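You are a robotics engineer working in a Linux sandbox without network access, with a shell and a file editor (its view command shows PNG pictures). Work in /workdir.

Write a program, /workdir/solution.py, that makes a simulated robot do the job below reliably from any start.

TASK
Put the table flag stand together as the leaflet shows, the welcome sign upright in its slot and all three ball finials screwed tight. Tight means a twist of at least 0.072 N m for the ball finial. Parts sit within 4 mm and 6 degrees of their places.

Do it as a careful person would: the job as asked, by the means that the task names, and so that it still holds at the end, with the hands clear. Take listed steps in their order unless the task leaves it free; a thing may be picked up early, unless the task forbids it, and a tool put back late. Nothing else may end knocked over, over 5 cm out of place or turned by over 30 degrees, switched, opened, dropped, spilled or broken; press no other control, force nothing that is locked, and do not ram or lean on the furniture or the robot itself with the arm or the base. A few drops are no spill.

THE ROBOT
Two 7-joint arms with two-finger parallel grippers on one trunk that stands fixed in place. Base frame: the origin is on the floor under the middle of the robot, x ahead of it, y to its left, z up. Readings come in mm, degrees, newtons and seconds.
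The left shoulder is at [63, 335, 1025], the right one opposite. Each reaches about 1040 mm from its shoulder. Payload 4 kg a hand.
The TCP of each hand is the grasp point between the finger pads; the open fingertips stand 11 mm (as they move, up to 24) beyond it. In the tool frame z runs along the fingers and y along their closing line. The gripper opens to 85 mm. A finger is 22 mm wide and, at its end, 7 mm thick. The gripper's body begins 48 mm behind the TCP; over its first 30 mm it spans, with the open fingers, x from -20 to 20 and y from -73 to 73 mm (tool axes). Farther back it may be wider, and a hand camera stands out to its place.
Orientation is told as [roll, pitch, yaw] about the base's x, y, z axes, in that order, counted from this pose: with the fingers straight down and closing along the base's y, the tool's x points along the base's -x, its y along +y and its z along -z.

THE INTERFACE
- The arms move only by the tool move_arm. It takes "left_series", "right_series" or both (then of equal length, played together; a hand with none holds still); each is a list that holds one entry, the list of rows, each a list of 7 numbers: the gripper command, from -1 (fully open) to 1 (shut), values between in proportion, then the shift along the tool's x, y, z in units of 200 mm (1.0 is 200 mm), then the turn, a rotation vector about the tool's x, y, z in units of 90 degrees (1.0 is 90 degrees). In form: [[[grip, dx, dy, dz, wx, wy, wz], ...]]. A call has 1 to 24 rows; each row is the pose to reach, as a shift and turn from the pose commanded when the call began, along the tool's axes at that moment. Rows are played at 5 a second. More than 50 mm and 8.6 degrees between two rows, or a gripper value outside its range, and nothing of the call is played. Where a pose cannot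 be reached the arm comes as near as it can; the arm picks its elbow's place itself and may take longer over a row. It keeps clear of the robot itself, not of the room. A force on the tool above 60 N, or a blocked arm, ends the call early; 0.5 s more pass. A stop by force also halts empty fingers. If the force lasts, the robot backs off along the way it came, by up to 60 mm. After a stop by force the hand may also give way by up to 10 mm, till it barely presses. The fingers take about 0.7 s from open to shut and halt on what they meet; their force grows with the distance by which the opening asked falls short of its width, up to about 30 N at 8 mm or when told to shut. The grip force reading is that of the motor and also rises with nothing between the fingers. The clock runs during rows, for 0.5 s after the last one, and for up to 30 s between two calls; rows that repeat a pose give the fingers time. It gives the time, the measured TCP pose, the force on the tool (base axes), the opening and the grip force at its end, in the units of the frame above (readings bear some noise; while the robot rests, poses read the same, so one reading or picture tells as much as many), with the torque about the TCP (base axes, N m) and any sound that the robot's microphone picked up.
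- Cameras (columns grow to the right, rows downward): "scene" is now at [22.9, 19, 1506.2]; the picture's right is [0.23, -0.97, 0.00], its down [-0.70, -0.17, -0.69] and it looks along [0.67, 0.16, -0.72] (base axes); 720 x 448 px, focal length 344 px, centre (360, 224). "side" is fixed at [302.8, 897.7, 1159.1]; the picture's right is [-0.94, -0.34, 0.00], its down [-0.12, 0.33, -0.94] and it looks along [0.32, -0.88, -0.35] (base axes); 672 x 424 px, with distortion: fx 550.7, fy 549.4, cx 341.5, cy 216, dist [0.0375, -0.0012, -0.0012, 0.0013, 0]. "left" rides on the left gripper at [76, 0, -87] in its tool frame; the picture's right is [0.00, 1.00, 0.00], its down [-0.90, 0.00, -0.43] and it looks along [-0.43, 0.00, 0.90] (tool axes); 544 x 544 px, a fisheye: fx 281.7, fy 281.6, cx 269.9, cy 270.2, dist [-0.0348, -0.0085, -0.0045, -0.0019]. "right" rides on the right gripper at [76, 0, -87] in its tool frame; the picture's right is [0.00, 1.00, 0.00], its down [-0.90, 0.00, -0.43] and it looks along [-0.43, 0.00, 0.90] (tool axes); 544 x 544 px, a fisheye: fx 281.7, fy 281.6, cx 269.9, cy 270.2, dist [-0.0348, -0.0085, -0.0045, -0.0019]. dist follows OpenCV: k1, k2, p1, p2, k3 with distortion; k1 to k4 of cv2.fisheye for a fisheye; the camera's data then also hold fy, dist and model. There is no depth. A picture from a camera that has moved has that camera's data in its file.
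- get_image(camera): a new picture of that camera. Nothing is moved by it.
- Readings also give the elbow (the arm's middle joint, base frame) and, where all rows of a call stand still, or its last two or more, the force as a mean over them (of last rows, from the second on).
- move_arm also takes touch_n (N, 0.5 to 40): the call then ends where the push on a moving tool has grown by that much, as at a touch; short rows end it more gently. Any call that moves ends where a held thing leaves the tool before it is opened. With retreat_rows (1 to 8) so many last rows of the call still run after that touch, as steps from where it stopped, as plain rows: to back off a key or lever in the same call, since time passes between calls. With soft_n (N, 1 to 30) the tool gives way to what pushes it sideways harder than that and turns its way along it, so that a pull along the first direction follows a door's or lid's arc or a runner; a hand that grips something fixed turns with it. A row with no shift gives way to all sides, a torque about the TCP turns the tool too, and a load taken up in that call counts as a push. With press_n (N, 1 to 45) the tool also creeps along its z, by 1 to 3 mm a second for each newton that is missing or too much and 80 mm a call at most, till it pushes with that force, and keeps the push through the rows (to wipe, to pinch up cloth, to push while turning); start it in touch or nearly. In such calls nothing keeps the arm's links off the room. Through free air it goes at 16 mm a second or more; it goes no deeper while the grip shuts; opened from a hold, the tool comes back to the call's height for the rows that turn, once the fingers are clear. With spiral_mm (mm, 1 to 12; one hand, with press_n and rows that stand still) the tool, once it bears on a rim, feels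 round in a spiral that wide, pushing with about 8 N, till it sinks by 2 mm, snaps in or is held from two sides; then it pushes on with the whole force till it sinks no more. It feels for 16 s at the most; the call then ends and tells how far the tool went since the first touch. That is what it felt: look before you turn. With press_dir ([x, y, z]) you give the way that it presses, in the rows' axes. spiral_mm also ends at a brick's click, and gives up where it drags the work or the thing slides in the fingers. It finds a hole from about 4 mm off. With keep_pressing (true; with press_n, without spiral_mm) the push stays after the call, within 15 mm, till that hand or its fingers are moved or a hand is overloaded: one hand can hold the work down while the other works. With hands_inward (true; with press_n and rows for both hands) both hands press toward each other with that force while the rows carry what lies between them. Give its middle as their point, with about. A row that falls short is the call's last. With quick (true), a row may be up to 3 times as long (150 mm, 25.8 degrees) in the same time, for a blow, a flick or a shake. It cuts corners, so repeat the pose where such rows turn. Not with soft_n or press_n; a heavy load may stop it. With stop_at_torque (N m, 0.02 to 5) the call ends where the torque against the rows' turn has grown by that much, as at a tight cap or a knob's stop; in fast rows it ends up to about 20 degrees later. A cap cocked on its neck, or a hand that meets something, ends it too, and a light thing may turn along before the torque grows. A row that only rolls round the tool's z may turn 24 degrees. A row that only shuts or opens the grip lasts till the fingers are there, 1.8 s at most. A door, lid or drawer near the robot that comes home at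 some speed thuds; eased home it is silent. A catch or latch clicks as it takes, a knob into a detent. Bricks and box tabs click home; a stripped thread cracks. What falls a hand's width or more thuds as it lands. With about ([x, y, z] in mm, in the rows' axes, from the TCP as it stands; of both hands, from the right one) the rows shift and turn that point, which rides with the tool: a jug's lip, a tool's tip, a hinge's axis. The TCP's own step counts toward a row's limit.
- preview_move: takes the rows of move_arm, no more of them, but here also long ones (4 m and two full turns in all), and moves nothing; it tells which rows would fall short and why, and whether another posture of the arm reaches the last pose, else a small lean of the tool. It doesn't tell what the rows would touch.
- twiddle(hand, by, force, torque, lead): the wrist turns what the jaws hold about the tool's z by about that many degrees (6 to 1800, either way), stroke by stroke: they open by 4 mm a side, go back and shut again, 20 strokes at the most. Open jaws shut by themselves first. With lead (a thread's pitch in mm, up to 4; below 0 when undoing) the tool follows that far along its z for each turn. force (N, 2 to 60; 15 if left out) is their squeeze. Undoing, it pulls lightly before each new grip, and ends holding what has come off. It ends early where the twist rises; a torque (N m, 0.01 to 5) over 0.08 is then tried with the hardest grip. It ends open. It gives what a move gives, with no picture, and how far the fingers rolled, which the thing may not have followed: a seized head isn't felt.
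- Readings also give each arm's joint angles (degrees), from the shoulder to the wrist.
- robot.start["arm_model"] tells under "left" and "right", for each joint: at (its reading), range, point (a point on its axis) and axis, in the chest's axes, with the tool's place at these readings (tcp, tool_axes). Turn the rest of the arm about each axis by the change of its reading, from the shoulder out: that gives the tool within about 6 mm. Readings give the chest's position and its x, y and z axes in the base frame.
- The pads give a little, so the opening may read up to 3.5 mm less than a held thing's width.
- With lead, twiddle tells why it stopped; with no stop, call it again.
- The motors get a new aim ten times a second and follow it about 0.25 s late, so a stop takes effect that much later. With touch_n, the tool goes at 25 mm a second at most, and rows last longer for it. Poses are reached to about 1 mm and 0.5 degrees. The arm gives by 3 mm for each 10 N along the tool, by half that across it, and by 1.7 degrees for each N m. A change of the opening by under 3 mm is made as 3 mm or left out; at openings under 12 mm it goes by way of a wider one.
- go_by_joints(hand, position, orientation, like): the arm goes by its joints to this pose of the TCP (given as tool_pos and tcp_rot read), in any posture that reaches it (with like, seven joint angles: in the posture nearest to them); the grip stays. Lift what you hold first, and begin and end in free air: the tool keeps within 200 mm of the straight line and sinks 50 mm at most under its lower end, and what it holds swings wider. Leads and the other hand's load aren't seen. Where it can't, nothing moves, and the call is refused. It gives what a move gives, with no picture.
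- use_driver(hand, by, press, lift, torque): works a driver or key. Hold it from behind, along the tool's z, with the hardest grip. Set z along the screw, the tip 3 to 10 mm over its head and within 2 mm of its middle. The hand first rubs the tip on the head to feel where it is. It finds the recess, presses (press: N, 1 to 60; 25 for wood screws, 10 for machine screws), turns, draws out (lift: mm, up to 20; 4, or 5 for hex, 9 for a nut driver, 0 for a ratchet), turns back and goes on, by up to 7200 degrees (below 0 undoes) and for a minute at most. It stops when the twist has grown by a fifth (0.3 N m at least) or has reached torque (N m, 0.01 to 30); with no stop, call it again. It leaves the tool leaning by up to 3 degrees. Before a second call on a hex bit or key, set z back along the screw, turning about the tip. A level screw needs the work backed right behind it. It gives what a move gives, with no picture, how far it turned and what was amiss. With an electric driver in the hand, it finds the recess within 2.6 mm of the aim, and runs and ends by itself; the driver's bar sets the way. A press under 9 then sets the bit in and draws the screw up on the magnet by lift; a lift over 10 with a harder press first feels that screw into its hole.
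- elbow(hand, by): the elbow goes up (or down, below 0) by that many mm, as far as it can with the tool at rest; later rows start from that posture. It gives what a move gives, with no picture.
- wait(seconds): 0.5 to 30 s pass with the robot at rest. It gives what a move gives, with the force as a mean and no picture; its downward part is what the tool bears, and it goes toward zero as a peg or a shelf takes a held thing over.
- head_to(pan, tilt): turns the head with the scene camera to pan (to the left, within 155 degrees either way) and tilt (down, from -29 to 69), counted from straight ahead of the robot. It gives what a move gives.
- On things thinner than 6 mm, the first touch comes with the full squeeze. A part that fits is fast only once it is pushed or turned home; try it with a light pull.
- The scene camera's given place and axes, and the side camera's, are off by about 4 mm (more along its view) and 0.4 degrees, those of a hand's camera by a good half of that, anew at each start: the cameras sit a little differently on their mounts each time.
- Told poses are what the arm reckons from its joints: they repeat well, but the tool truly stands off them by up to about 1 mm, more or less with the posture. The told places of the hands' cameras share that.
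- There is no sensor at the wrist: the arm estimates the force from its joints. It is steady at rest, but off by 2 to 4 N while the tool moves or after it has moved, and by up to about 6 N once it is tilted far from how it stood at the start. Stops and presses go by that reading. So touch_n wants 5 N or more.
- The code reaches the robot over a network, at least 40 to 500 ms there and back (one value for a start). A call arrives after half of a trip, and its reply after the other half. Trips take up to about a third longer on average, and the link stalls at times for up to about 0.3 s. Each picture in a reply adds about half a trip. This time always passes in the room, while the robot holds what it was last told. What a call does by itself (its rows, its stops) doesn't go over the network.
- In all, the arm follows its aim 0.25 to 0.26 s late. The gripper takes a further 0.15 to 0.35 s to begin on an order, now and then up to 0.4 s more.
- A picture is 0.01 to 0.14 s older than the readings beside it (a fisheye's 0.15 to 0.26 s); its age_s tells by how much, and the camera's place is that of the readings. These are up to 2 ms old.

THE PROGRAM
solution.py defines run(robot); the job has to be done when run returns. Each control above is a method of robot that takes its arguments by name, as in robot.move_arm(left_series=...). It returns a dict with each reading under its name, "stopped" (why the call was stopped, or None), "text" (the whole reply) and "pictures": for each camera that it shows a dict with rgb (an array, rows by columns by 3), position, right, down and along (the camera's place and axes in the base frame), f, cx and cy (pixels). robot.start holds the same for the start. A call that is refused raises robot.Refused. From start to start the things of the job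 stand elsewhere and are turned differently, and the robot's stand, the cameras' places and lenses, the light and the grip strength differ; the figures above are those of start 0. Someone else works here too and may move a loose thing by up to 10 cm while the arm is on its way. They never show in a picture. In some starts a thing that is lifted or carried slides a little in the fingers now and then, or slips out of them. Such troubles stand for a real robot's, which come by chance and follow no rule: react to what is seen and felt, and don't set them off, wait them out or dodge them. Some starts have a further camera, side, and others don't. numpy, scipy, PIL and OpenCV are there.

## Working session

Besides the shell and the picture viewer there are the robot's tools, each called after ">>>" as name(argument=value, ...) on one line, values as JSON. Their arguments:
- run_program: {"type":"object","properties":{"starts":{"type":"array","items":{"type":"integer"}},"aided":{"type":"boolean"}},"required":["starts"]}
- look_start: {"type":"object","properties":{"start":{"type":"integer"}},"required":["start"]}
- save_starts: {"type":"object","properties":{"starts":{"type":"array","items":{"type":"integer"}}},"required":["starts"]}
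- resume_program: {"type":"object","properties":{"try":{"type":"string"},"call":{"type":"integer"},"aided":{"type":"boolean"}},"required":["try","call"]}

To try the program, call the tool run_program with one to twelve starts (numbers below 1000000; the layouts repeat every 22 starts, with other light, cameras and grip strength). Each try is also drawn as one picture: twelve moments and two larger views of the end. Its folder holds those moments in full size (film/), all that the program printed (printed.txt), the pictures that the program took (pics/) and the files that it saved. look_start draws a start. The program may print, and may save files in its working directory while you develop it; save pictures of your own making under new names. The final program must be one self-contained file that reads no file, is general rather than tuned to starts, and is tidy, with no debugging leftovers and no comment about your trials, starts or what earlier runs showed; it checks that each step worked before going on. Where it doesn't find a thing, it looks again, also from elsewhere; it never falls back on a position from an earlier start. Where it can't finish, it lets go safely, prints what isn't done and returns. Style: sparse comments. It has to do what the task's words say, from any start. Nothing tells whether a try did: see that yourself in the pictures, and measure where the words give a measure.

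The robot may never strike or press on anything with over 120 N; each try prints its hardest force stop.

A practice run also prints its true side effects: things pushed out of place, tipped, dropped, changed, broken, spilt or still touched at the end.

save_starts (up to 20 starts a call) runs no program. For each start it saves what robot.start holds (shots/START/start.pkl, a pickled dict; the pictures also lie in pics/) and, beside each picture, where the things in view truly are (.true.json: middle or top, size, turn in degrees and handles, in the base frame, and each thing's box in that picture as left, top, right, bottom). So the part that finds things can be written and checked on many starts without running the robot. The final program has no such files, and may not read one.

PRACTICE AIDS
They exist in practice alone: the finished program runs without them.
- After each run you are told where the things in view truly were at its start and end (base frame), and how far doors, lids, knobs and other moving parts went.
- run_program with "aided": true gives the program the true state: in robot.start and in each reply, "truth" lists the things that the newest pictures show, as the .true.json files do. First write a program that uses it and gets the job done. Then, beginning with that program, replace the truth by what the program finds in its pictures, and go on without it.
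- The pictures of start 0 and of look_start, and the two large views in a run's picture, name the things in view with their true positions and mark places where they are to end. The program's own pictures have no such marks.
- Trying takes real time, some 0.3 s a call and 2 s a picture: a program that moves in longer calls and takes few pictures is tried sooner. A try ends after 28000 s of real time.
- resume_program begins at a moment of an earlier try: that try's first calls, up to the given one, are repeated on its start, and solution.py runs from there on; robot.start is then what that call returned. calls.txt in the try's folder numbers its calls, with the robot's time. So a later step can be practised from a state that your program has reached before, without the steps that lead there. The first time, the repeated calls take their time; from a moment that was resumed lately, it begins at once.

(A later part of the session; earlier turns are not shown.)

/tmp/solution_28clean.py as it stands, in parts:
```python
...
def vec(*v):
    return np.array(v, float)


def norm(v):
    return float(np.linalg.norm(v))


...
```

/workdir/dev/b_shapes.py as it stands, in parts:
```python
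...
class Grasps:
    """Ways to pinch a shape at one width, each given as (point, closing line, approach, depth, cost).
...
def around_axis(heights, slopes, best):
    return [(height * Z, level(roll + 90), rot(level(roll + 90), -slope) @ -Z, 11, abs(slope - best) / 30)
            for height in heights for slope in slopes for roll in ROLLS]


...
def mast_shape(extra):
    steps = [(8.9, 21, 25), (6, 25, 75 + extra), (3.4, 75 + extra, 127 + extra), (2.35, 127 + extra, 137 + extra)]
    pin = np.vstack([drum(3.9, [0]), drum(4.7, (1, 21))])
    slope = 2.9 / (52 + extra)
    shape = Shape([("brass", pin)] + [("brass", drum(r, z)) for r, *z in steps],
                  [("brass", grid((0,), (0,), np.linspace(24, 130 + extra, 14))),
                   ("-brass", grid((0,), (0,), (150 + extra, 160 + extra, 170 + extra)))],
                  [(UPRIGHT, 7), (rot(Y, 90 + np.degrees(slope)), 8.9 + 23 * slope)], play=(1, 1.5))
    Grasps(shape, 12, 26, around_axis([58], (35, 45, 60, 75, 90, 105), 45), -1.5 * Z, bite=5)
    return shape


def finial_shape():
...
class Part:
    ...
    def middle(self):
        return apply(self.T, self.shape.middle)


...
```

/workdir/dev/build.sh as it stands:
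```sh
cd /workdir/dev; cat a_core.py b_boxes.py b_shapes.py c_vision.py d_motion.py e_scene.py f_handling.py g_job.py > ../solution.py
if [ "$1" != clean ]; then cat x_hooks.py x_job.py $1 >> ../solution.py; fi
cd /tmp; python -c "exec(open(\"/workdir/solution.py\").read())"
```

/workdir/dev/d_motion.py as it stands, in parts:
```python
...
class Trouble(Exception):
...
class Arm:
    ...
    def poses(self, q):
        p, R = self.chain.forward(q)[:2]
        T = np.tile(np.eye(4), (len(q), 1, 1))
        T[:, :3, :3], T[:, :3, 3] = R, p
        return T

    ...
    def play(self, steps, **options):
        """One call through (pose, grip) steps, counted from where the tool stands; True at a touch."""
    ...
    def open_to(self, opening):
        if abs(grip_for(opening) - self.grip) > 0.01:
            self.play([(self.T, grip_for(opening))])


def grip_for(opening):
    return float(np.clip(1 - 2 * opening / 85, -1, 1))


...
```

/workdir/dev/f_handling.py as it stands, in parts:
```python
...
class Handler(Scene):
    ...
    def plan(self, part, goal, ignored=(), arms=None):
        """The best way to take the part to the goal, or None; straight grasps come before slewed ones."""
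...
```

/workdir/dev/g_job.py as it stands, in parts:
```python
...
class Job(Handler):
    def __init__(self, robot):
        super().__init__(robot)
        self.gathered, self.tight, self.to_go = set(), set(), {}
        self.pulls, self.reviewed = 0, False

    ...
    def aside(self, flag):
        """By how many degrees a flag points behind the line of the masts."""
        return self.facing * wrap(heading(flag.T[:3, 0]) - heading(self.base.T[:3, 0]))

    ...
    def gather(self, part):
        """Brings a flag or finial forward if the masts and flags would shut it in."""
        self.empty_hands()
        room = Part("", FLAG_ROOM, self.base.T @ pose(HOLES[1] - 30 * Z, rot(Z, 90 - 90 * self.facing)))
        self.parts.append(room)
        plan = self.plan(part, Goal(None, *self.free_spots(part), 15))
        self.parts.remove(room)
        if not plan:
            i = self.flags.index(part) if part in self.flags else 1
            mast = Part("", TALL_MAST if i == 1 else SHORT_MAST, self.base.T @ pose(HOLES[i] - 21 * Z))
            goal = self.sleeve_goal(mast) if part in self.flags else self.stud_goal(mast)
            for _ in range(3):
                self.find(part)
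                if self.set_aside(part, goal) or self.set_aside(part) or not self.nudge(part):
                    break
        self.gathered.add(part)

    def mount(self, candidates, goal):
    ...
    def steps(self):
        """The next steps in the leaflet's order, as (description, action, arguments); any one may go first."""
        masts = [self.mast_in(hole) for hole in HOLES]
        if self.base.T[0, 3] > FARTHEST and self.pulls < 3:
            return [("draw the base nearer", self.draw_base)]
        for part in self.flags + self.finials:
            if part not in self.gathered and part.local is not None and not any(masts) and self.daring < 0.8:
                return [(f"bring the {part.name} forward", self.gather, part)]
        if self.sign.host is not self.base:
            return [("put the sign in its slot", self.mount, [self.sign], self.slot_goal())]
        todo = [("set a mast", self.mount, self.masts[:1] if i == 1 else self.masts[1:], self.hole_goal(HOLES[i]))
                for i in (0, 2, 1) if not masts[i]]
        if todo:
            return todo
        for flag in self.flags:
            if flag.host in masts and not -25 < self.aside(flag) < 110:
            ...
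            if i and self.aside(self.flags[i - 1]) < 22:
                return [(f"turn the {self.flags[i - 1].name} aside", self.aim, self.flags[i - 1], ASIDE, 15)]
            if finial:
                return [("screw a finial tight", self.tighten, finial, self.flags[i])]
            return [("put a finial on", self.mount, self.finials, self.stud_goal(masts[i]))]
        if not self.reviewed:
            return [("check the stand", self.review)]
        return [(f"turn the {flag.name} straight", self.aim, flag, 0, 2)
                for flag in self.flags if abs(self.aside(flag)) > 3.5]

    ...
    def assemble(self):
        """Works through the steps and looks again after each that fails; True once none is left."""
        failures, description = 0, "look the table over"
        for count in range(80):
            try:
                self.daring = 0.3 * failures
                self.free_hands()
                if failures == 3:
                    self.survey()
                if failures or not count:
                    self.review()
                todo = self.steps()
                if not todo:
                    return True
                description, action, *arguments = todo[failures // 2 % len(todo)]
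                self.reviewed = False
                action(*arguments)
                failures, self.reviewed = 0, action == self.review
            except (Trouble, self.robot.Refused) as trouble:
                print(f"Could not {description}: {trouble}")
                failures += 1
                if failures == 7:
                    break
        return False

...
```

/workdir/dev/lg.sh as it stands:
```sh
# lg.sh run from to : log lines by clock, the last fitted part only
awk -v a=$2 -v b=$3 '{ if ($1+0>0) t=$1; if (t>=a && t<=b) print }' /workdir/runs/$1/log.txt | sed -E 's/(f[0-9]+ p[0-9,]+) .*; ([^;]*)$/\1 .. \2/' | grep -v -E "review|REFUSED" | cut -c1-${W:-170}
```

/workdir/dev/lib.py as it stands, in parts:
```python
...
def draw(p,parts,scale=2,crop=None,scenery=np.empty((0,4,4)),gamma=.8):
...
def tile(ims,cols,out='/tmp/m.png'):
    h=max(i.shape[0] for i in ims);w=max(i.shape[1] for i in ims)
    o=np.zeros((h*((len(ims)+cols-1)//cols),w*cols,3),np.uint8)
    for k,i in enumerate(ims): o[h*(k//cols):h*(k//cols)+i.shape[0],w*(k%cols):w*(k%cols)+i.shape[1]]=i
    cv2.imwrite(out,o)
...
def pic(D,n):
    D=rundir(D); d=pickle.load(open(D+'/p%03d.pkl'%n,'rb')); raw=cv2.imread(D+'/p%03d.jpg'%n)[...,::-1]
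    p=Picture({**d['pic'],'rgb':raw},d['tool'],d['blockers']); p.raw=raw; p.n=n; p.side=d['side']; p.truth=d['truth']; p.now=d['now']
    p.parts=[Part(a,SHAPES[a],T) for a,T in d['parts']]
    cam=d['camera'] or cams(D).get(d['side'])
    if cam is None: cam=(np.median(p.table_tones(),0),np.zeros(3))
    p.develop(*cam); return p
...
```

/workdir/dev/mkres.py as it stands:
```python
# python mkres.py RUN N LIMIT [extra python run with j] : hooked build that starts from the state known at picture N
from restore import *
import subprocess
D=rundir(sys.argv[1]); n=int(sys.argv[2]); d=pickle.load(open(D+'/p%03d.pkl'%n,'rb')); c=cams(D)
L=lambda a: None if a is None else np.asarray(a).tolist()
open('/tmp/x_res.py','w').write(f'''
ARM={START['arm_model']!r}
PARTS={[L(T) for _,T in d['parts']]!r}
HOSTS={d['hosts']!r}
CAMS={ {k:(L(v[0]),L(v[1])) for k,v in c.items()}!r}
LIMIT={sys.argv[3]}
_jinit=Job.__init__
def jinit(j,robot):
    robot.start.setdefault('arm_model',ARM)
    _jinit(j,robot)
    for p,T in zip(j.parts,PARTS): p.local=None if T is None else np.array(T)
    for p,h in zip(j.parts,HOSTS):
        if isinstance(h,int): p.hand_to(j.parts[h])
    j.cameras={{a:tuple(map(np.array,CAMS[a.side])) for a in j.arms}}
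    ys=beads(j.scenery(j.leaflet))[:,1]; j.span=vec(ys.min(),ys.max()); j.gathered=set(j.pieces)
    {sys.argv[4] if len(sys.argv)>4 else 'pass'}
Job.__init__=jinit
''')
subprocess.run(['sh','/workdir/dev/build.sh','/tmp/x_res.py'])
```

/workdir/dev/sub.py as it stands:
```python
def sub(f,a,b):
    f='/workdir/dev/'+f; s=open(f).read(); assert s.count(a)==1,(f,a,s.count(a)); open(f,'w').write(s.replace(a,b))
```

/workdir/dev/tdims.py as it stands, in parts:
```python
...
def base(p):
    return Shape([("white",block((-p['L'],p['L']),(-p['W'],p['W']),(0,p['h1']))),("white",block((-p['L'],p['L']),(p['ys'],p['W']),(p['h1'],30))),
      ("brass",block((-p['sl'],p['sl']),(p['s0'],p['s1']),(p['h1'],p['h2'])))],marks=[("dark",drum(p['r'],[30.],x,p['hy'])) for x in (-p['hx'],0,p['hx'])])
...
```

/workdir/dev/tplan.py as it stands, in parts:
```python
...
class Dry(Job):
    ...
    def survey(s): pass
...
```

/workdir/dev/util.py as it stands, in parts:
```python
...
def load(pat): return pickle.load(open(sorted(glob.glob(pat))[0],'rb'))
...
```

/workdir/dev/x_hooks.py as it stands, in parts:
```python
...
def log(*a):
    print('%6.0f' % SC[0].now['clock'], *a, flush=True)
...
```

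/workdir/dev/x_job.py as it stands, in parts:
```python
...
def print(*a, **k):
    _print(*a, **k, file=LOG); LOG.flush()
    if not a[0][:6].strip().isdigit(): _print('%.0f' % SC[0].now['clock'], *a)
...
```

View /tmp/m.png

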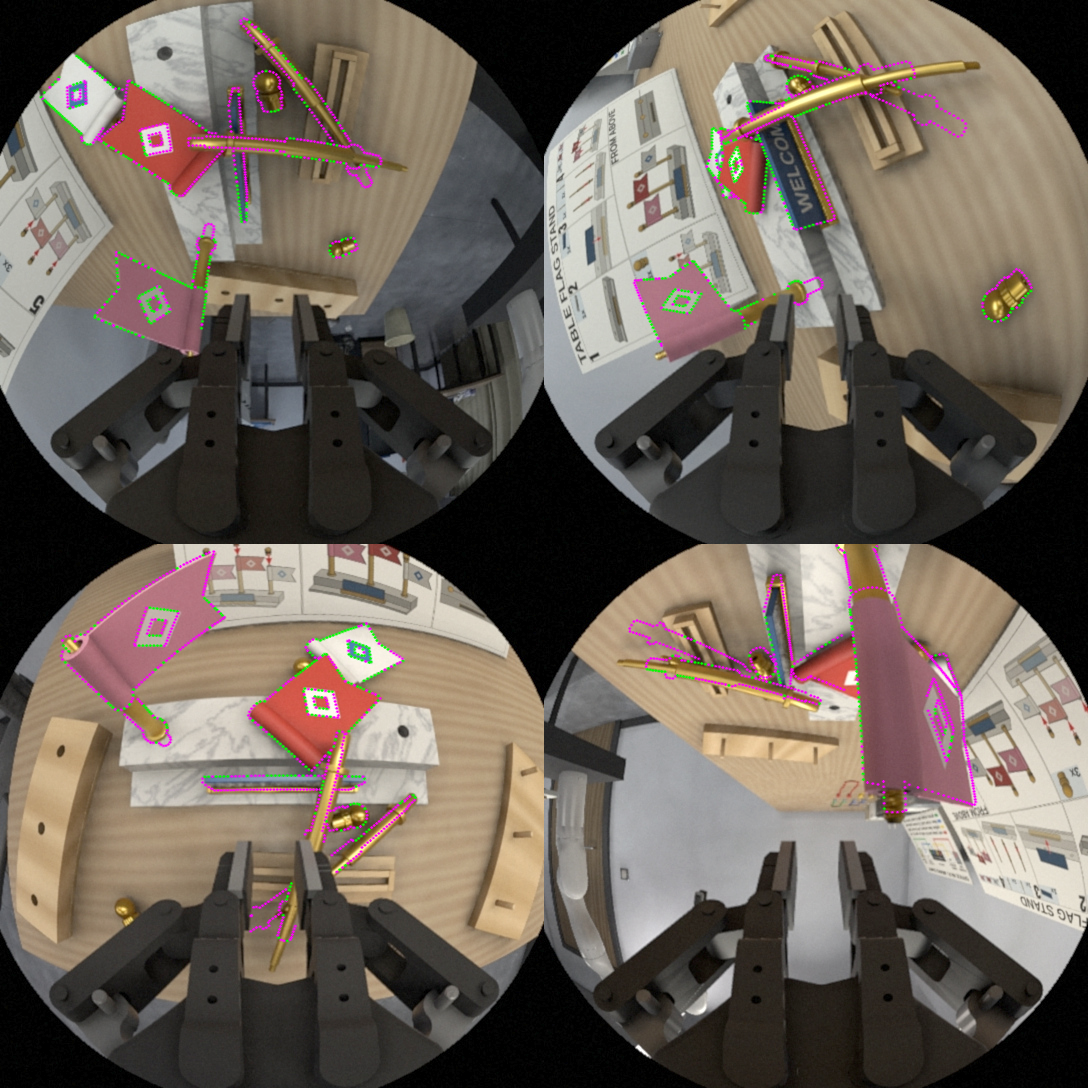

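```bash
cd /workdir/dev; export OMP_NUM_THREADS=1; python - <<'E'
from sub import sub
sub('g_job.py','''        self.gathered, self.tight, self.to_go = set(), set(), {}
''','''        self.gathered, self.tight, self.to_go = [], set(), {}
''')
sub('g_job.py','''        self.gathered.add(part)
''','''        self.gathered.append(part.middle)
''')
sub('g_job.py','''            if part not in self.gathered and part.local is not None and not any(masts) and self.daring < 0.8:
''','''            new = part.local is not None and all(norm(part.middle - spot) > 15 for spot in self.gathered)
            if new and not any(masts) and self.daring < 0.8:
''')
sub('g_job.py','''                if failures == 3:
                    self.survey()
''','''                if failures == 3 or failures and any(part.local is None for part in self.pieces):
                    self.survey()
''')
sub('g_job.py','''if abs(self.aside(flag)) > 3.5]''','''if abs(self.aside(flag)) > 3]''')
sub('b_shapes.py','''    Grasps(shape, 12, 26, around_axis([58], (35, 45, 60, 75, 90, 105), 45), -1.5 * Z, bite=5)
''','''    Grasps(shape, 12, 26, around_axis([58], (35, 45, 60, 75, 90, 105), 45)
           + [(*way[:4], 8) for way in around_axis((38, 64 + extra), (45, 70, 90, 110, 135), 45)],
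           -1.5 * Z, bite=5, slews=(15,))
''')
sub('mkres.py',"j.gathered=set(j.pieces)","j.gathered=[p.middle for p in j.pieces if p.local is not None]")
E
cat > x_slip.py <<'E'

LIMIT, TROUBLES = 7000, 40
ODDS = {'sign': .25, 'mast': .45, 'flag': .4, 'finial': .35}
def let_slip(arm):
    arm.play([(arm.T, grip_for(arm.grasps.width + 9))] * 3); arm.open_to(0)
    log('DROPPED', arm.load.name, arm.load.middle); arm.rig.doom = None
    raise Trouble('deliberate slip')
_pick = Handler.pick
def pick(s, part, plan):
    if not hasattr(s, 'dice'): s.dice, s.had = np.random.default_rng(int(1000 * abs(s.base.middle[1]))), set()
    s.doom = None
    _pick(s, part, plan)
    if part not in s.had and s.daring == 0:
        s.had.add(part)
        if s.dice.random() < ODDS[part.name.split()[-1]]:
            if s.dice.random() < .4: let_slip(plan.arm)
            s.doom = s.dice.uniform(40, 200)
Handler.pick = pick
_bj = Arm.by_joints
def by_joints(arm, a, b):
    s = arm.rig
    if arm.load and getattr(s, 'doom', None):
        tcp = arm.poses(np.array([a, b]))[:, :3, 3]; d = norm(tcp[1] - tcp[0]); doom, s.doom = s.doom, None
        if d > doom:
            _bj(arm, a, a + (b - a) * doom / d); let_slip(arm)
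        _bj(arm, a, b); s.doom = doom - d
    else: _bj(arm, a, b)
Arm.by_joints = by_joints
_st = Job.steps
def steps2(s):
    if s.daring > 1.3: raise Enough
    return _st(s)
Job.steps = steps2
E
sh build.sh x_slip.py; cat tplan.py | head -30
```

```text
from lib import *
from sim import world
def desc(plan):
    _,arm,g,T,_,seat=plan
    return '%s%.0f/%.0f%s'%(arm.side[0],g.width,angle(T[:3,2],-Z),('s%d'%g.slew if g.slew else '')+('TAIL' if plan.hold[0,3]>70 and g.width<2 and plan.hold[0,2]<-.45 and backed(plan.hold,-16)[0,3]>52 else ''))
class Dry(Job):
    def find(s,p): return True
    def pick(s,p,plan): s.out.append(p.name[:2]+':'+desc(plan)); plan.arm.load=p; plan.arm.grasps=plan.grasps; s.last=plan
    def put_down(s,arm,goal): arm.load.T=goal.seats[0]; arm.load=None; s.out[-1]+='>aside'
    def insert(s,arm,goal):
        p=arm.load; p.host=goal.host; p.local=goal.seats[s.last.seat]; arm.load=None
        if p in s.flags: s.out[-1]+='@%.0f'%s.aside(p)
    def aim(s,flag,aside,tolerance):
        for _ in range(7):
            e=s.facing*(aside-s.aside(flag))
            if abs(e)<tolerance: return
            a,path,turn=s.turning_plan(flag.host,e); s.out.append('t%.0f'%turn); flag.local=flag.local@pose(R=rot(Z*flag.local[2,2],turn))
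    def tighten(s,f,flag):
        a,sh,path=s.screwing_plan(f,flag); s.out.append('[%s%.0f/%.0f]'%(a.side[0],sh[0],sh[1]-sh[2])); s.tight.add(f)
        flag.local=flag.local@pose(R=rot(Z*flag.local[2,2],-s.facing*s.aside(flag)))
    def survey(s): pass
    def review(s): pass
def load_job(n):
    j=Dry(FakeRobot(START)); j.cameras={1:1}; j.out=[]
    for q in world(n):
        p=[p for p in j.parts if p.name==q.name and p.local is None][0]; p.T=q.T
    j.place_holders(); ys=beads(j.scenery(j.leaflet))[:,1]; j.span=vec(ys.min(),ys.max())
    return j
if __name__=='__main__':
  for n in eval(sys.argv[1]):
```

>>> run_program(starts=[86,87,88,89,90,91,92,93], aided=true)

```text
start 86: the program ran to its end; ended at 4322 s after 2148 calls; force stops 0; side effects: flags pink on the floor; picture: runs/038_start86/film.png
truly, at the start (base frame, mm): flag stand base middle [719.0, 47.0, 755.0], turned -96.0 degrees; short mast middle [583.0, 290.0, 816.0], turned 6.0 degrees; pink flag middle [508.0, 114.0, 767.0], turned 81.0 degrees; tall mast middle [722.0, 304.0, 833.0], turned 6.0 degrees; red flag middle [684.0, -242.0, 767.0], turned -17.0 degrees; short mast middle [652.0, 297.0, 816.0], turned 6.0 degrees; white flag middle [628.0, 170.0, 767.0], turned 71.0 degrees; welcome sign middle [602.0, 19.0, 766.0], turned -98.0 degrees; ball finial middle [582.0, -81.0, 749.0], turned -30.0 degrees; ball finial middle [743.0, 215.0, 749.0], turned -178.0 degrees; ball finial middle [564.0, 218.0, 749.0], turned -93.0 degrees; flag holder middle [655.0, -162.0, 761.0], turned -90.0 degrees; mast holder middle [652.0, 297.0, 754.0], turned -84.0 degrees; sign holder middle [602.0, 19.0, 748.0], turned -98.0 degrees
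truly, at the end (base frame, mm): flag stand base middle [719.0, 47.0, 755.0], turned -96.0 degrees; short mast middle [724.0, -44.0, 818.0], turned 21.0 degrees; pink flag middle [302.0, 3.0, 4.0], turned -37.0 degrees; tall mast middle [733.0, 45.0, 835.0], turned -47.0 degrees; red flag middle [762.0, 24.0, 886.0], turned -36.0 degrees; short mast middle [743.0, 134.0, 818.0], turned 35.0 degrees; white flag middle [746.0, -72.0, 851.0], turned -51.0 degrees; welcome sign middle [693.0, 50.0, 766.0], turned -96.0 degrees; ball finial middle [582.0, -81.0, 749.0], turned -30.0 degrees; ball finial middle [685.0, 233.0, 749.0], turned 98.0 degrees; ball finial middle [564.0, 218.0, 749.0], turned -93.0 degrees; sign holder middle [603.0, 20.0, 748.0], turned -99.0 degrees; flag holder middle [655.0, -162.0, 761.0], turned -90.0 degrees; mast holder middle [652.0, 297.0, 754.0], turned -84.0 degrees; leaflet middle [953.0, 110.0, 873.0], turned -93.0 degrees
213 Could not put the sign in its slot: deliberate slip
315 Could not set a mast: deliberate slip
728 Could not set a mast: deliberate slip
778 Could not set a mast: the left arm fell short
837 Could not set a mast: the tall mast can't be placed as it is held
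1058 Could not set a mast: the tall mast can't be placed as it is held
1728 Could not put the pink flag on: the pink flag isn't to be found
2152 Could not put the pink flag on: the pink flag isn't to be found
2682 Could not put the pink flag on: the pink flag isn't to be found
3082 Could not put the pink flag on: the pink flag isn't to be found
3481 Could not put the pink flag on: the pink flag isn't to be found
3827 Could not put the pink flag on: the pink flag isn't to be found
4218 Could not put the pink flag on: the pink flag isn't to be found
4322 stopped early
4322 cpu 316 pictures 548

start 87: the program ran to its end; ended at 3318 s after 1335 calls; force stops 0; side effects: none; picture: runs/038_start87/film.png
truly, at the start (base frame, mm): flag stand base middle [733.0, 84.0, 755.0], turned 86.0 degrees; short mast middle [571.0, 294.0, 816.0], turned -1.0 degrees; pink flag middle [745.0, -206.0, 767.0], turned -36.0 degrees; tall mast middle [711.0, 290.0, 833.0], turned -1.0 degrees; red flag middle [602.0, -172.0, 754.0], turned 82.0 degrees; short mast middle [641.0, 292.0, 816.0], turned -1.0 degrees; white flag middle [630.0, -155.0, 760.0], turned 108.0 degrees; welcome sign middle [623.0, 169.0, 766.0], turned -87.0 degrees; ball finial middle [793.0, 257.0, 749.0], turned 148.0 degrees; ball finial middle [681.0, 372.0, 749.0], turned -142.0 degrees; ball finial middle [531.0, 46.0, 749.0], turned -132.0 degrees; flag holder middle [655.0, -112.0, 761.0], turned -90.0 degrees
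truly, at the end (base frame, mm): flag stand base middle [732.0, 83.0, 755.0], turned 86.0 degrees; short mast middle [711.0, -5.0, 818.0], turned -34.0 degrees; pink flag middle [713.0, 29.0, 851.0], turned 86.0 degrees; tall mast middle [718.0, 85.0, 835.0], turned 41.0 degrees; red flag middle [720.0, 119.0, 886.0], turned 85.0 degrees; short mast middle [724.0, 174.0, 818.0], turned 19.0 degrees; white flag middle [726.0, 209.0, 851.0], turned 86.0 degrees; welcome sign middle [757.0, 81.0, 766.0], turned 86.0 degrees; ball finial middle [724.0, 174.0, 894.0], turned -176.0 degrees; ball finial middle [718.0, 85.0, 929.0], turned -161.0 degrees; ball finial middle [711.0, -5.0, 894.0], turned 85.0 degrees; mast holder middle [645.0, 292.0, 754.0], turned -91.0 degrees
526 Could not set a mast: deliberate slip
823 Could not set a mast: deliberate slip
908 Could not set a mast: the tall mast can't be placed as it is held
1983 Could not put a finial on: deliberate slip
2186 Could not put a finial on: stopped (right hand): the held thing left the tool; the commanded pose is now the measured one
3317 The flag stand is together.
3317 cpu 155 pictures 285

start 88: the program ran to its end; ended at 3067 s after 1383 calls; force stops 0; side effects: none; picture: runs/038_start88/film.png
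truly, at the start (base frame, mm): flag stand base middle [752.0, 181.0, 755.0], turned -94.0 degrees; short mast middle [585.0, 360.0, 816.0], turned 0.0 degrees; pink flag middle [557.0, 260.0, 767.0], turned 175.0 degrees; tall mast middle [725.0, 360.0, 833.0], turned 0.0 degrees; red flag middle [637.0, -78.0, 755.0], turned 66.0 degrees; short mast middle [655.0, 360.0, 816.0], turned 0.0 degrees; white flag middle [782.0, 5.0, 767.0], turned -96.0 degrees; welcome sign middle [628.0, 130.0, 766.0], turned -122.0 degrees; ball finial middle [532.0, 214.0, 749.0], turned -94.0 degrees; ball finial middle [636.0, 435.0, 749.0], turned -5.0 degrees; ball finial middle [544.0, 155.0, 749.0], turned -127.0 degrees; flag holder middle [694.0, -45.0, 761.0], turned -96.0 degrees; mast holder middle [655.0, 360.0, 754.0], turned -90.0 degrees; sign holder middle [628.0, 130.0, 748.0], turned -122.0 degrees
truly, at the end (base frame, mm): flag stand base middle [752.0, 182.0, 755.0], turned -94.0 degrees; short mast middle [760.0, 91.0, 818.0], turned -87.0 degrees; pink flag middle [770.0, 235.0, 851.0], turned -94.0 degrees; tall mast middle [766.0, 180.0, 835.0], turned -43.0 degrees; red flag middle [764.0, 145.0, 886.0], turned -95.0 degrees; short mast middle [773.0, 270.0, 818.0], turned 103.0 degrees; white flag middle [758.0, 56.0, 851.0], turned -94.0 degrees; welcome sign middle [728.0, 183.0, 766.0], turned -94.0 degrees; ball finial middle [760.0, 91.0, 894.0], turned 11.0 degrees; ball finial middle [773.0, 270.0, 894.0], turned 85.0 degrees; ball finial middle [766.0, 180.0, 929.0], turned -30.0 degrees; mast holder middle [655.0, 360.0, 754.0], turned -90.0 degrees
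244 Could not set a mast: the short mast has moved
410 Could not set a mast: deliberate slip
953 Could not put the pink flag on: deliberate slip
1215 Could not put the red flag on: deliberate slip
2052 Could not put a finial on: deliberate slip
3067 The flag stand is together.
3067 cpu 176 pictures 311

start 89: the program ran to its end; ended at 3311 s after 1586 calls; force stops 0; side effects: none; picture: runs/038_start89/film.png
truly, at the start (base frame, mm): flag stand base middle [738.0, 81.0, 755.0], turned -94.0 degrees; short mast middle [641.0, 335.0, 816.0], turned -23.0 degrees; pink flag middle [713.0, -205.0, 781.0], turned 168.0 degrees; tall mast middle [770.0, 281.0, 833.0], turned -23.0 degrees; red flag middle [635.0, -247.0, 767.0], turned -160.0 degrees; short mast middle [705.0, 308.0, 816.0], turned -23.0 degrees; white flag middle [584.0, -15.0, 767.0], turned 155.0 degrees; welcome sign middle [630.0, 100.0, 766.0], turned -90.0 degrees; ball finial middle [576.0, 132.0, 749.0], turned -37.0 degrees; ball finial middle [654.0, -40.0, 749.0], turned 133.0 degrees; ball finial middle [641.0, 203.0, 749.0], turned 46.0 degrees; sign holder middle [630.0, 100.0, 748.0], turned -90.0 degrees; mast holder middle [705.0, 308.0, 754.0], turned -113.0 degrees; flag holder middle [754.0, -187.0, 761.0], turned -99.0 degrees
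truly, at the end (base frame, mm): flag stand base middle [738.0, 81.0, 755.0], turned -94.0 degrees; short mast middle [758.0, 170.0, 818.0], turned 0.0 degrees; pink flag middle [756.0, 135.0, 851.0], turned -93.0 degrees; tall mast middle [753.0, 80.0, 835.0], turned 58.0 degrees; red flag middle [750.0, 45.0, 886.0], turned -94.0 degrees; short mast middle [748.0, -10.0, 818.0], turned 154.0 degrees; white flag middle [745.0, -44.0, 851.0], turned -93.0 degrees; welcome sign middle [715.0, 82.0, 766.0], turned -94.0 degrees; ball finial middle [758.0, 170.0, 894.0], turned -56.0 degrees; ball finial middle [748.0, -10.0, 894.0], turned -170.0 degrees; ball finial middle [753.0, 80.0, 929.0], turned -79.0 degrees; mast holder middle [684.0, 310.0, 754.0], turned -116.0 degrees
243 Could not set a mast: deliberate slip
483 Could not set a mast: deliberate slip
727 Could not set a mast: deliberate slip
775 Could not set a mast: the tall mast can't be placed as it is held
1210 Could not put the pink flag on: deliberate slip
1619 Could not put a finial on: deliberate slip
2194 Could not put a finial on: deliberate slip
2760 Could not put a finial on: deliberate slip
3311 The flag stand is together.
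3311 cpu 207 pictures 355

start 90: the program ran to its end; ended at 3456 s after 1645 calls; force stops 0; side effects: none; picture: runs/038_start90/film.png
truly, at the start (base frame, mm): flag stand base middle [742.0, 93.0, 755.0], turned -82.0 degrees; short mast middle [551.0, 339.0, 816.0], turned 0.0 degrees; pink flag middle [734.0, -124.0, 781.0], turned -19.0 degrees; tall mast middle [691.0, 338.0, 833.0], turned 0.0 degrees; red flag middle [659.0, 25.0, 767.0], turned 94.0 degrees; short mast middle [621.0, 339.0, 816.0], turned 0.0 degrees; white flag middle [606.0, -198.0, 767.0], turned 4.0 degrees; welcome sign middle [617.0, 114.0, 766.0], turned -83.0 degrees; ball finial middle [533.0, 108.0, 749.0], turned 148.0 degrees; ball finial middle [810.0, -78.0, 749.0], turned 57.0 degrees; ball finial middle [674.0, 249.0, 749.0], turned 93.0 degrees; sign holder middle [617.0, 114.0, 748.0], turned -83.0 degrees; mast holder middle [621.0, 339.0, 754.0], turned -90.0 degrees; flag holder middle [655.0, -113.0, 761.0], turned -90.0 degrees
truly, at the end (base frame, mm): flag stand base middle [741.0, 92.0, 755.0], turned -83.0 degrees; short mast middle [766.0, 5.0, 818.0], turned -149.0 degrees; pink flag middle [748.0, 149.0, 851.0], turned -84.0 degrees; tall mast middle [755.0, 94.0, 835.0], turned -59.0 degrees; red flag middle [760.0, 59.0, 886.0], turned -83.0 degrees; short mast middle [744.0, 183.0, 818.0], turned 15.0 degrees; white flag middle [770.0, -29.0, 851.0], turned -83.0 degrees; welcome sign middle [716.0, 89.0, 766.0], turned 97.0 degrees; ball finial middle [744.0, 183.0, 894.0], turned -72.0 degrees; ball finial middle [755.0, 94.0, 929.0], turned -50.0 degrees; ball finial middle [766.0, 5.0, 894.0], turned 62.0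 degrees; mast holder middle [621.0, 339.0, 754.0], turned -90.0 degrees
182 Could not bring the ball finial forward: deliberate slip
581 Could not set a mast: deliberate slip
869 Could not set a mast: deliberate slip
1124 Could not set a mast: the short mast has moved
1407 Could not put the white flag on: deliberate slip
1717 Could not put the pink flag on: deliberate slip
2528 Could not put a finial on: deliberate slip
3456 The flag stand is together.
3456 cpu 215 pictures 351

start 91: the program ran to its end; ended at 2694 s after 1401 calls; force stops 0; side effects: none; picture: runs/038_start91/film.png
truly, at the start (base frame, mm): flag stand base middle [737.0, 83.0, 755.0], turned -96.0 degrees; short mast middle [620.0, 363.0, 816.0], turned -10.0 degrees; pink flag middle [530.0, 190.0, 767.0], turned 142.0 degrees; tall mast middle [758.0, 338.0, 833.0], turned -10.0 degrees; red flag middle [638.0, -129.0, 781.0], turned -95.0 degrees; short mast middle [689.0, 350.0, 816.0], turned -10.0 degrees; white flag middle [595.0, -35.0, 767.0], turned -20.0 degrees; welcome sign middle [612.0, 131.0, 766.0], turned -98.0 degrees; ball finial middle [627.0, 251.0, 749.0], turned 50.0 degrees; ball finial middle [723.0, 241.0, 749.0], turned -98.0 degrees; ball finial middle [553.0, 47.0, 749.0], turned -53.0 degrees; mast holder middle [689.0, 350.0, 754.0], turned -100.0 degrees; sign holder middle [612.0, 131.0, 748.0], turned -98.0 degrees; flag holder middle [641.0, -127.0, 761.0], turned -90.0 degrees
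truly, at the end (base frame, mm): flag stand base middle [737.0, 83.0, 755.0], turned -96.0 degrees; short mast middle [760.0, 171.0, 818.0], turned -94.0 degrees; pink flag middle [757.0, 137.0, 851.0], turned -96.0 degrees; tall mast middle [751.0, 81.0, 835.0], turned -105.0 degrees; red flag middle [748.0, 46.0, 886.0], turned -96.0 degrees; short mast middle [742.0, -8.0, 818.0], turned -103.0 degrees; white flag middle [739.0, -43.0, 851.0], turned -96.0 degrees; welcome sign middle [713.0, 85.0, 766.0], turned 84.0 degrees; ball finial middle [751.0, 81.0, 929.0], turned 135.0 degrees; ball finial middle [760.0, 171.0, 894.0], turned 108.0 degrees; ball finial middle [742.0, -8.0, 894.0], turned 140.0 degrees; mast holder middle [689.0, 350.0, 754.0], turned -100.0 degrees
239 Could not set a mast: deliberate slip
476 Could not set a mast: deliberate slip
867 Could not put the white flag on: deliberate slip
1018 Could not put the white flag on: the white flag has left the tool
1813 Could not put a finial on: stopped in row 5 (left hand): the held thing left the tool; the commanded pose is now the measured one
2694 The flag stand is together.
2694 cpu 171 pictures 319

start 92: the program ran to its end; ended at 3322 s after 1572 calls; force stops 0; side effects: none; picture: runs/038_start92/film.png
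truly, at the start (base frame, mm): flag stand base middle [739.0, 78.0, 755.0], turned -94.0 degrees; short mast middle [576.0, 373.0, 816.0], turned -15.0 degrees; pink flag middle [544.0, -4.0, 767.0], turned -7.0 degrees; tall mast middle [711.0, 337.0, 833.0], turned -15.0 degrees; red flag middle [537.0, 179.0, 767.0], turned 11.0 degrees; short mast middle [644.0, 355.0, 816.0], turned -15.0 degrees; white flag middle [779.0, -168.0, 744.0], turned -77.0 degrees; welcome sign middle [652.0, 144.0, 766.0], turned -94.0 degrees; ball finial middle [630.0, -6.0, 749.0], turned -6.0 degrees; ball finial middle [739.0, 262.0, 749.0], turned -140.0 degrees; ball finial middle [541.0, 248.0, 749.0], turned -159.0 degrees; flag holder middle [639.0, -138.0, 761.0], turned -83.0 degrees; sign holder middle [652.0, 144.0, 748.0], turned -94.0 degrees; mast holder middle [644.0, 355.0, 754.0], turned -105.0 degrees
truly, at the end (base frame, mm): flag stand base middle [739.0, 78.0, 755.0], turned -94.0 degrees; short mast middle [747.0, -12.0, 818.0], turned -77.0 degrees; pink flag middle [757.0, 132.0, 851.0], turned -94.0 degrees; tall mast middle [754.0, 77.0, 835.0], turned -52.0 degrees; red flag middle [750.0, 42.0, 886.0], turned -95.0 degrees; short mast middle [760.0, 167.0, 818.0], turned -95.0 degrees; white flag middle [745.0, -47.0, 851.0], turned -94.0 degrees; welcome sign middle [715.0, 79.0, 766.0], turned 86.0 degrees; ball finial middle [760.0, 167.0, 894.0], turned 145.0 degrees; ball finial middle [747.0, -12.0, 894.0], turned -105.0 degrees; ball finial middle [754.0, 77.0, 929.0], turned 102.0 degrees; mast holder middle [654.0, 346.0, 754.0], turned -108.0 degrees
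163 Could not bring the ball finial forward: stopped in row 6 (left hand): the held thing left the tool; the commanded pose is now the measured one
687 Could not set a mast: deliberate slip
812 Could not set a mast: the left arm fell short
978 Could not set a mast: the tall mast doesn't go in
1625 Could not put a finial on: stopped in row 6 (right hand): the held thing left the tool; the commanded pose is now the measured one
2192 Could not put a finial on: deliberate slip
2778 Could not put a finial on: deliberate slip
3322 The flag stand is together.
3322 cpu 190 pictures 345

start 93: the program ran to its end; ended at 3125 s after 1533 calls; force stops 0; side effects: none; picture: runs/038_start93/film.png
truly, at the start (base frame, mm): flag stand base middle [714.0, 102.0, 755.0], turned -89.0 degrees; short mast middle [558.0, 332.0, 816.0], turned -3.0 degrees; pink flag middle [661.0, -138.0, 781.0], turned -96.0 degrees; tall mast middle [698.0, 325.0, 833.0], turned -3.0 degrees; red flag middle [788.0, 88.0, 767.0], turned 92.0 degrees; short mast middle [628.0, 328.0, 816.0], turned -3.0 degrees; white flag middle [602.0, 133.0, 767.0], turned -71.0 degrees; welcome sign middle [635.0, 118.0, 766.0], turned -88.0 degrees; ball finial middle [562.0, 0.0, 749.0], turned -95.0 degrees; ball finial middle [590.0, 214.0, 749.0], turned -85.0 degrees; ball finial middle [531.0, 102.0, 749.0], turned -94.0 degrees; mast holder middle [628.0, 328.0, 754.0], turned -93.0 degrees; flag holder middle [668.0, -104.0, 761.0], turned -96.0 degrees; sign holder middle [635.0, 118.0, 748.0], turned -88.0 degrees
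truly, at the end (base frame, mm): flag stand base middle [714.0, 102.0, 755.0], turned -89.0 degrees; short mast middle [730.0, 13.0, 818.0], turned 79.0 degrees; pink flag middle [728.0, 157.0, 851.0], turned -90.0 degrees; tall mast middle [729.0, 102.0, 835.0], turned -71.0 degrees; red flag middle [730.0, 67.0, 886.0], turned -89.0 degrees; short mast middle [727.0, 192.0, 818.0], turned -39.0 degrees; white flag middle [730.0, -22.0, 851.0], turned -89.0 degrees; welcome sign middle [689.0, 102.0, 766.0], turned -89.0 degrees; ball finial middle [727.0, 192.0, 894.0], turned -51.0 degrees; ball finial middle [730.0, 13.0, 894.0], turned 96.0 degrees; ball finial middle [729.0, 102.0, 929.0], turned 57.0 degrees; mast holder middle [628.0, 328.0, 754.0], turned -93.0 degrees
183 Could not bring the red flag forward: deliberate slip
330 Could not bring the red flag forward: stopped in row 4 (left hand): the held thing left the tool; the commanded pose is now the measured one
637 Could not set a mast: deliberate slip
928 Could not set a mast: the short mast has moved
1267 Could not put the pink flag on: deliberate slip
2031 Could not put a finial on: deliberate slip
2599 Could not put a finial on: deliberate slip
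3125 The flag stand is together.
3125 cpu 202 pictures 335
```

```bash
cd /workdir/dev; export OMP_NUM_THREADS=1; cat > moved.py <<'E'
from lib import *
for D in sorted(glob.glob('/workdir/runs/'+sys.argv[1]+'*')):
    last={}
    for f in sorted(glob.glob(D+'/p[0-9]*.pkl')):
        d=pickle.load(open(f,'rb')); held=[n for (n,_),h in zip(d['parts'],d['hosts']) if isinstance(h,str)]
        for t in d['truth']:
            if t['name'].endswith(('holder','base','leaflet','flag','sign')):
                c=vec(*t['centre']); n=t['name']
                if n in last and norm(c-last[n][0])>5 and n not in held and not last[n][3] and not (c[2]>840 and last[n][0][2]>840): print(D[-7:],f[-8:-4],'%.0f'%d['now']['clock'],n,last[n][:3],'->',c,t['yaw'])
                last[n]=(c,t['yaw'],f[-8:-4],n in held)
E
python moved.py 038 | sed -E 's/array//; s/ +/ /g'; W=200 sh lg.sh 038_start86 640 1330 | grep -v -E "inspect|carry False"
```

```text
start86 p113 1011 pink flag (([508., 114., 767.]), 81.0, 'p112') -> [302. 3. 4.] -37.0
start87 p249 2888 sign holder (([623., 169., 748.]), -87.0, 'p248') -> [622. 164. 748.] -87.0
start89 p090 738 mast holder (([705., 308., 754.]), -113.0, 'p089') -> [684. 310. 754.] -116.0
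start92 p077 705 mast holder (([644., 355., 754.]), -105.0, 'p076') -> [654. 346. 754.] -108.0
start93 p040 341 red flag (([795., -12., 744.]), 113.0, 'p039') -> [793. -19. 744.] 113.0
   661  fit_load f20 p75,76,77 .. short  67/107 85/123 31/45 d[-1.5 -0.7  0.9] err [ 1.4  0.4 -0.2] tilt 0/1
   665  fit_load f21 p78,79 .. short  66/91 28/45 d[-0.5 -0.5  0.3] err [ 0.8 -0.3  0.7] tilt 1/0
   668   ! move_arm stopped in row 4 (right hand): touch 
   672  fit_load f22 p80,81 .. short  46/62 13/22 d[1.3 0.4 0.2] err [2.4 0.6 0.2] tilt 2/1
   672  offset [1.1 0.3 2.2]
   679  offset [ 0.3 -0.8  0.5]
   679  confirm f23 p82,83 .. short  80/110 20/32 d[ 0.5  0.3 -1. ] err [ 1.4  0.2 -1.5] tilt 1/0
   679 STEP ['set a mast'] cpu 49
   704 examine tall mast True p85 [722.8 304.2 832.5] err [ 0.8  0.2 -0.5] yaw 8/6 tilt 0/0
   704 pick tall mast left w12 slew 0 lean 45 [714.9 298.2 814.5]
   720  close_in left open 12.0 off [-0.2  0.2 -0.4] F [-0.2, -2.3, 0.0] | f24 p86 tall m 70/106 d[1.2 0.  0. ] err [ 2.   0.2 -0.5] yaw 8/6 tilt 0/0
   723  fit_load f25 p87 tall m 53/92 d[ 1.4 -0.5  0.4] err [ 3.4  1.1 -0.5] tilt 1/0
   728 DROPPED tall mast [677.  265.1 917.4]
Could not set a mast: deliberate slip
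   754 examine base True p89 [720.   47.7 755.2] err [1.  0.7 0.2] yaw -96/-96 tilt 0/0
   754 STEP ['set a mast'] cpu 51
   769  carry True lean 47
   775  fit_load f29 p90,91 .. tall m 40/103 7/58 d[-6.3  2.7  1. ] err [-9.2  0.4 20.8] tilt 16/24
Could not set a mast: the left arm fell short
   810 examine base True p93 [720.9  46.8 754.3] err [ 1.9 -0.2 -0.7] yaw -96/-96 tilt 0/0
   810 STEP ['set a mast'] cpu 53
   828  carry True lean 30
   833  fit_load f33 p94,95 .. tall m 14/82 4/52 d[ 1.6  0.5 -1.1] err [ 1.2  2.1 33.6] tilt 3/52
   837  fit_load f34 p96,97 .. tall m 40/99 32/102 d[ 22.9  -0.5 -19.8] err [22.  -0.2 15.1] tilt 54/52
Could not set a mast: the tall mast can't be placed as it is held
   837 survey 
   915 examine white flag True p105 [627.8 170.1 768.1] err [-0.2  0.1  1.1] yaw 71/71 tilt 0/0
   915  survey []
   928 examine base True p107 [719.3  47.4 754.8] err [ 0.3  0.4 -0.2] yaw -96/-96 tilt 0/0
   928 STEP ['set a mast'] cpu 62
   944  carry True lean 10
   987 examine tall mast True p111 [560.5 118.4 748.7] err [ 1.5 -2.6 -3.3] yaw -31/15 tilt 97/96
   987 pick tall mast left w12 slew 15 lean 39 [570.9 102.9 769.7]
  1008   ! move_arm {'heard': 'thud'} 
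  1008  close_in left open 11.6 off [-0.7  0.4  0.5] F [2.8, -0.2, -1.0] | f38 p112 tall m 93/135 d[-0.  1. -0.] err [ 1.4 -1.6 -3.3] yaw -31/15 tilt 97/96
  1011  fit_load f39 p113 tall m 63/81 d[-1.2  0.7 -0.8] err [ 1.4 -2.4 -4.5] tilt 98/97
  1030  carry True lean 61
  1037  fit_load f40 p114,115 .. tall m 56/90 14/63 d[ 4.1 -1.2  1.3] err [ 9.9 -1.5 -0.2] tilt 5/1
  1041  fit_load f41 p116,117 .. tall m 59/97 25/73 d[ 3.9 -1.   0. ] err [12.5 -5.3  1.2] tilt 2/7
  1044   ! move_arm stopped in row 4 (left hand): touch 
  1046   ! move_arm stopped in row 3 (left hand): touch 
  1054   ! move_arm stopped in row 3 (left hand): it sank and bears again, or is held from two sides [[-4.0, 0.4, -8.1]]
  1056  fit_load f42 p118,119 .. tall m 35/62 17/62 d[ 6.  -2.5  0.6] err [19.4 -7.4  2.2] tilt 5/11
  1056  offset [ 5.8 12.7  5.6]
Could not set a mast: the tall mast can't be placed as it is held
  1085 examine base True p121 [719.5  47.6 754.3] err [ 0.5  0.6 -0.7] yaw -96/-96 tilt 0/0
  1085 presence pink flag 0.01 [120, 121]
  1103 examine pink flag False p123 [508.6 114.3 767.7] err [206.6 111.3 763.7] yaw 81/-37 tilt 1/90
  1103 survey 
  1166 examine pink flag False p131 [516.3   4.1 880.8] err [214.3   1.1 876.8] yaw -89/-37 tilt 163/90
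  1197 examine pink flag False p133 [520.9  70.6 862. ] err [218.9  67.6 858. ] yaw 81/-37 tilt 12/90
  1208 examine white flag True p135 [627.9 169.4 768.4] err [-0.1 -0.6  1.4] yaw 71/71 tilt 0/0
  1208  survey ['pink flag']
  1222 examine base True p137 [719.8  47.4 754.6] err [ 0.8  0.4 -0.4] yaw -96/-96 tilt 0/0
  1222 STEP ['set a mast'] cpu 83
  1248  carry True lean 10
  1269 examine tall mast True p139 [553.2 141.5 751.5] err [ 1.2 -1.5  4.5] yaw -128/-123 tilt 91/92
  1269 pick tall mast right w12 slew 0 lean 32 [533.7 149.4 769.7]
  1289  close_in right open 11.6 off [ 0.3 -0.1  0.1] F [1.1, -1.0, -1.7] | f46 p140 tall m 68/140 d[-0.3  0.2 -0. ] err [ 0.9 -1.3  4.5] yaw -128/-123 tilt 91/92
  1291  fit_load f47 p141 tall m 60/92 d[-0.4  0.5 -0.5] err [ 0.6 -1.   4.1] tilt 90/92
  1302  carry True lean 60
  1312  fit_load f48 p142,143 .. tall m 60/85 82/140 d[ 4.2  1.  -0.6] err [0.5 0.6 0.3] tilt 1/2
  1316  fit_load f49 p144,145 .. tall m 58/85 81/136 d[ 0.4 -0.2 -0. ] err [0.3 0.6 0.3] tilt 0/1
  1321  fit_load f50 p146,147 .. tall m 32/55 78/113 d[ 0.1 -0.2 -1.4] err [ 0.6  0.3 -0.5] tilt 0/0
  1321  offset [ 0.3 -1.   0.2]
  1328  offset [ 0.2 -0.6  0.2]
  1328  confirm f51 p148,149 .. tall m 92/106 104/153 d[-0.3  0.2 -0.2] err [ 0.7  0.1 -0.2] tilt 0/0
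  1328 STEP ['put the white flag on', 'put the pink flag on', 'put the red flag on'] cpu 89
```

```bash
cd /workdir/dev; export OMP_NUM_THREADS=1; python - <<'E'
from lib import *
ims=[]
for n in (110,111,112,113):
    p=pic('038_start86',n); ims.append(draw(p,[x for x in p.parts if x.local is not None and x.name!='leaflet'],1))
    print(n,[(t['name'],t['centre'],t['yaw'],t['tilt']) for t in p.truth if t['name'] in('pink flag','tall mast')])
tile(ims,2)
E
```

```text
110 [('pink flag', [508.0, 114.0, 767.0], 81.0, 0), ('tall mast', [559.0, 121.0, 752.0], 15.0, 96)]
111 [('pink flag', [508.0, 114.0, 767.0], 81.0, 0), ('tall mast', [559.0, 121.0, 752.0], 15.0, 96)]
112 [('pink flag', [508.0, 114.0, 767.0], 81.0, 0), ('tall mast', [559.0, 121.0, 752.0], 15.0, 96)]
113 [('pink flag', [302.0, 3.0, 4.0], -37.0, 90), ('tall mast', [552.0, 118.0, 797.0], 33.0, 97)]
```

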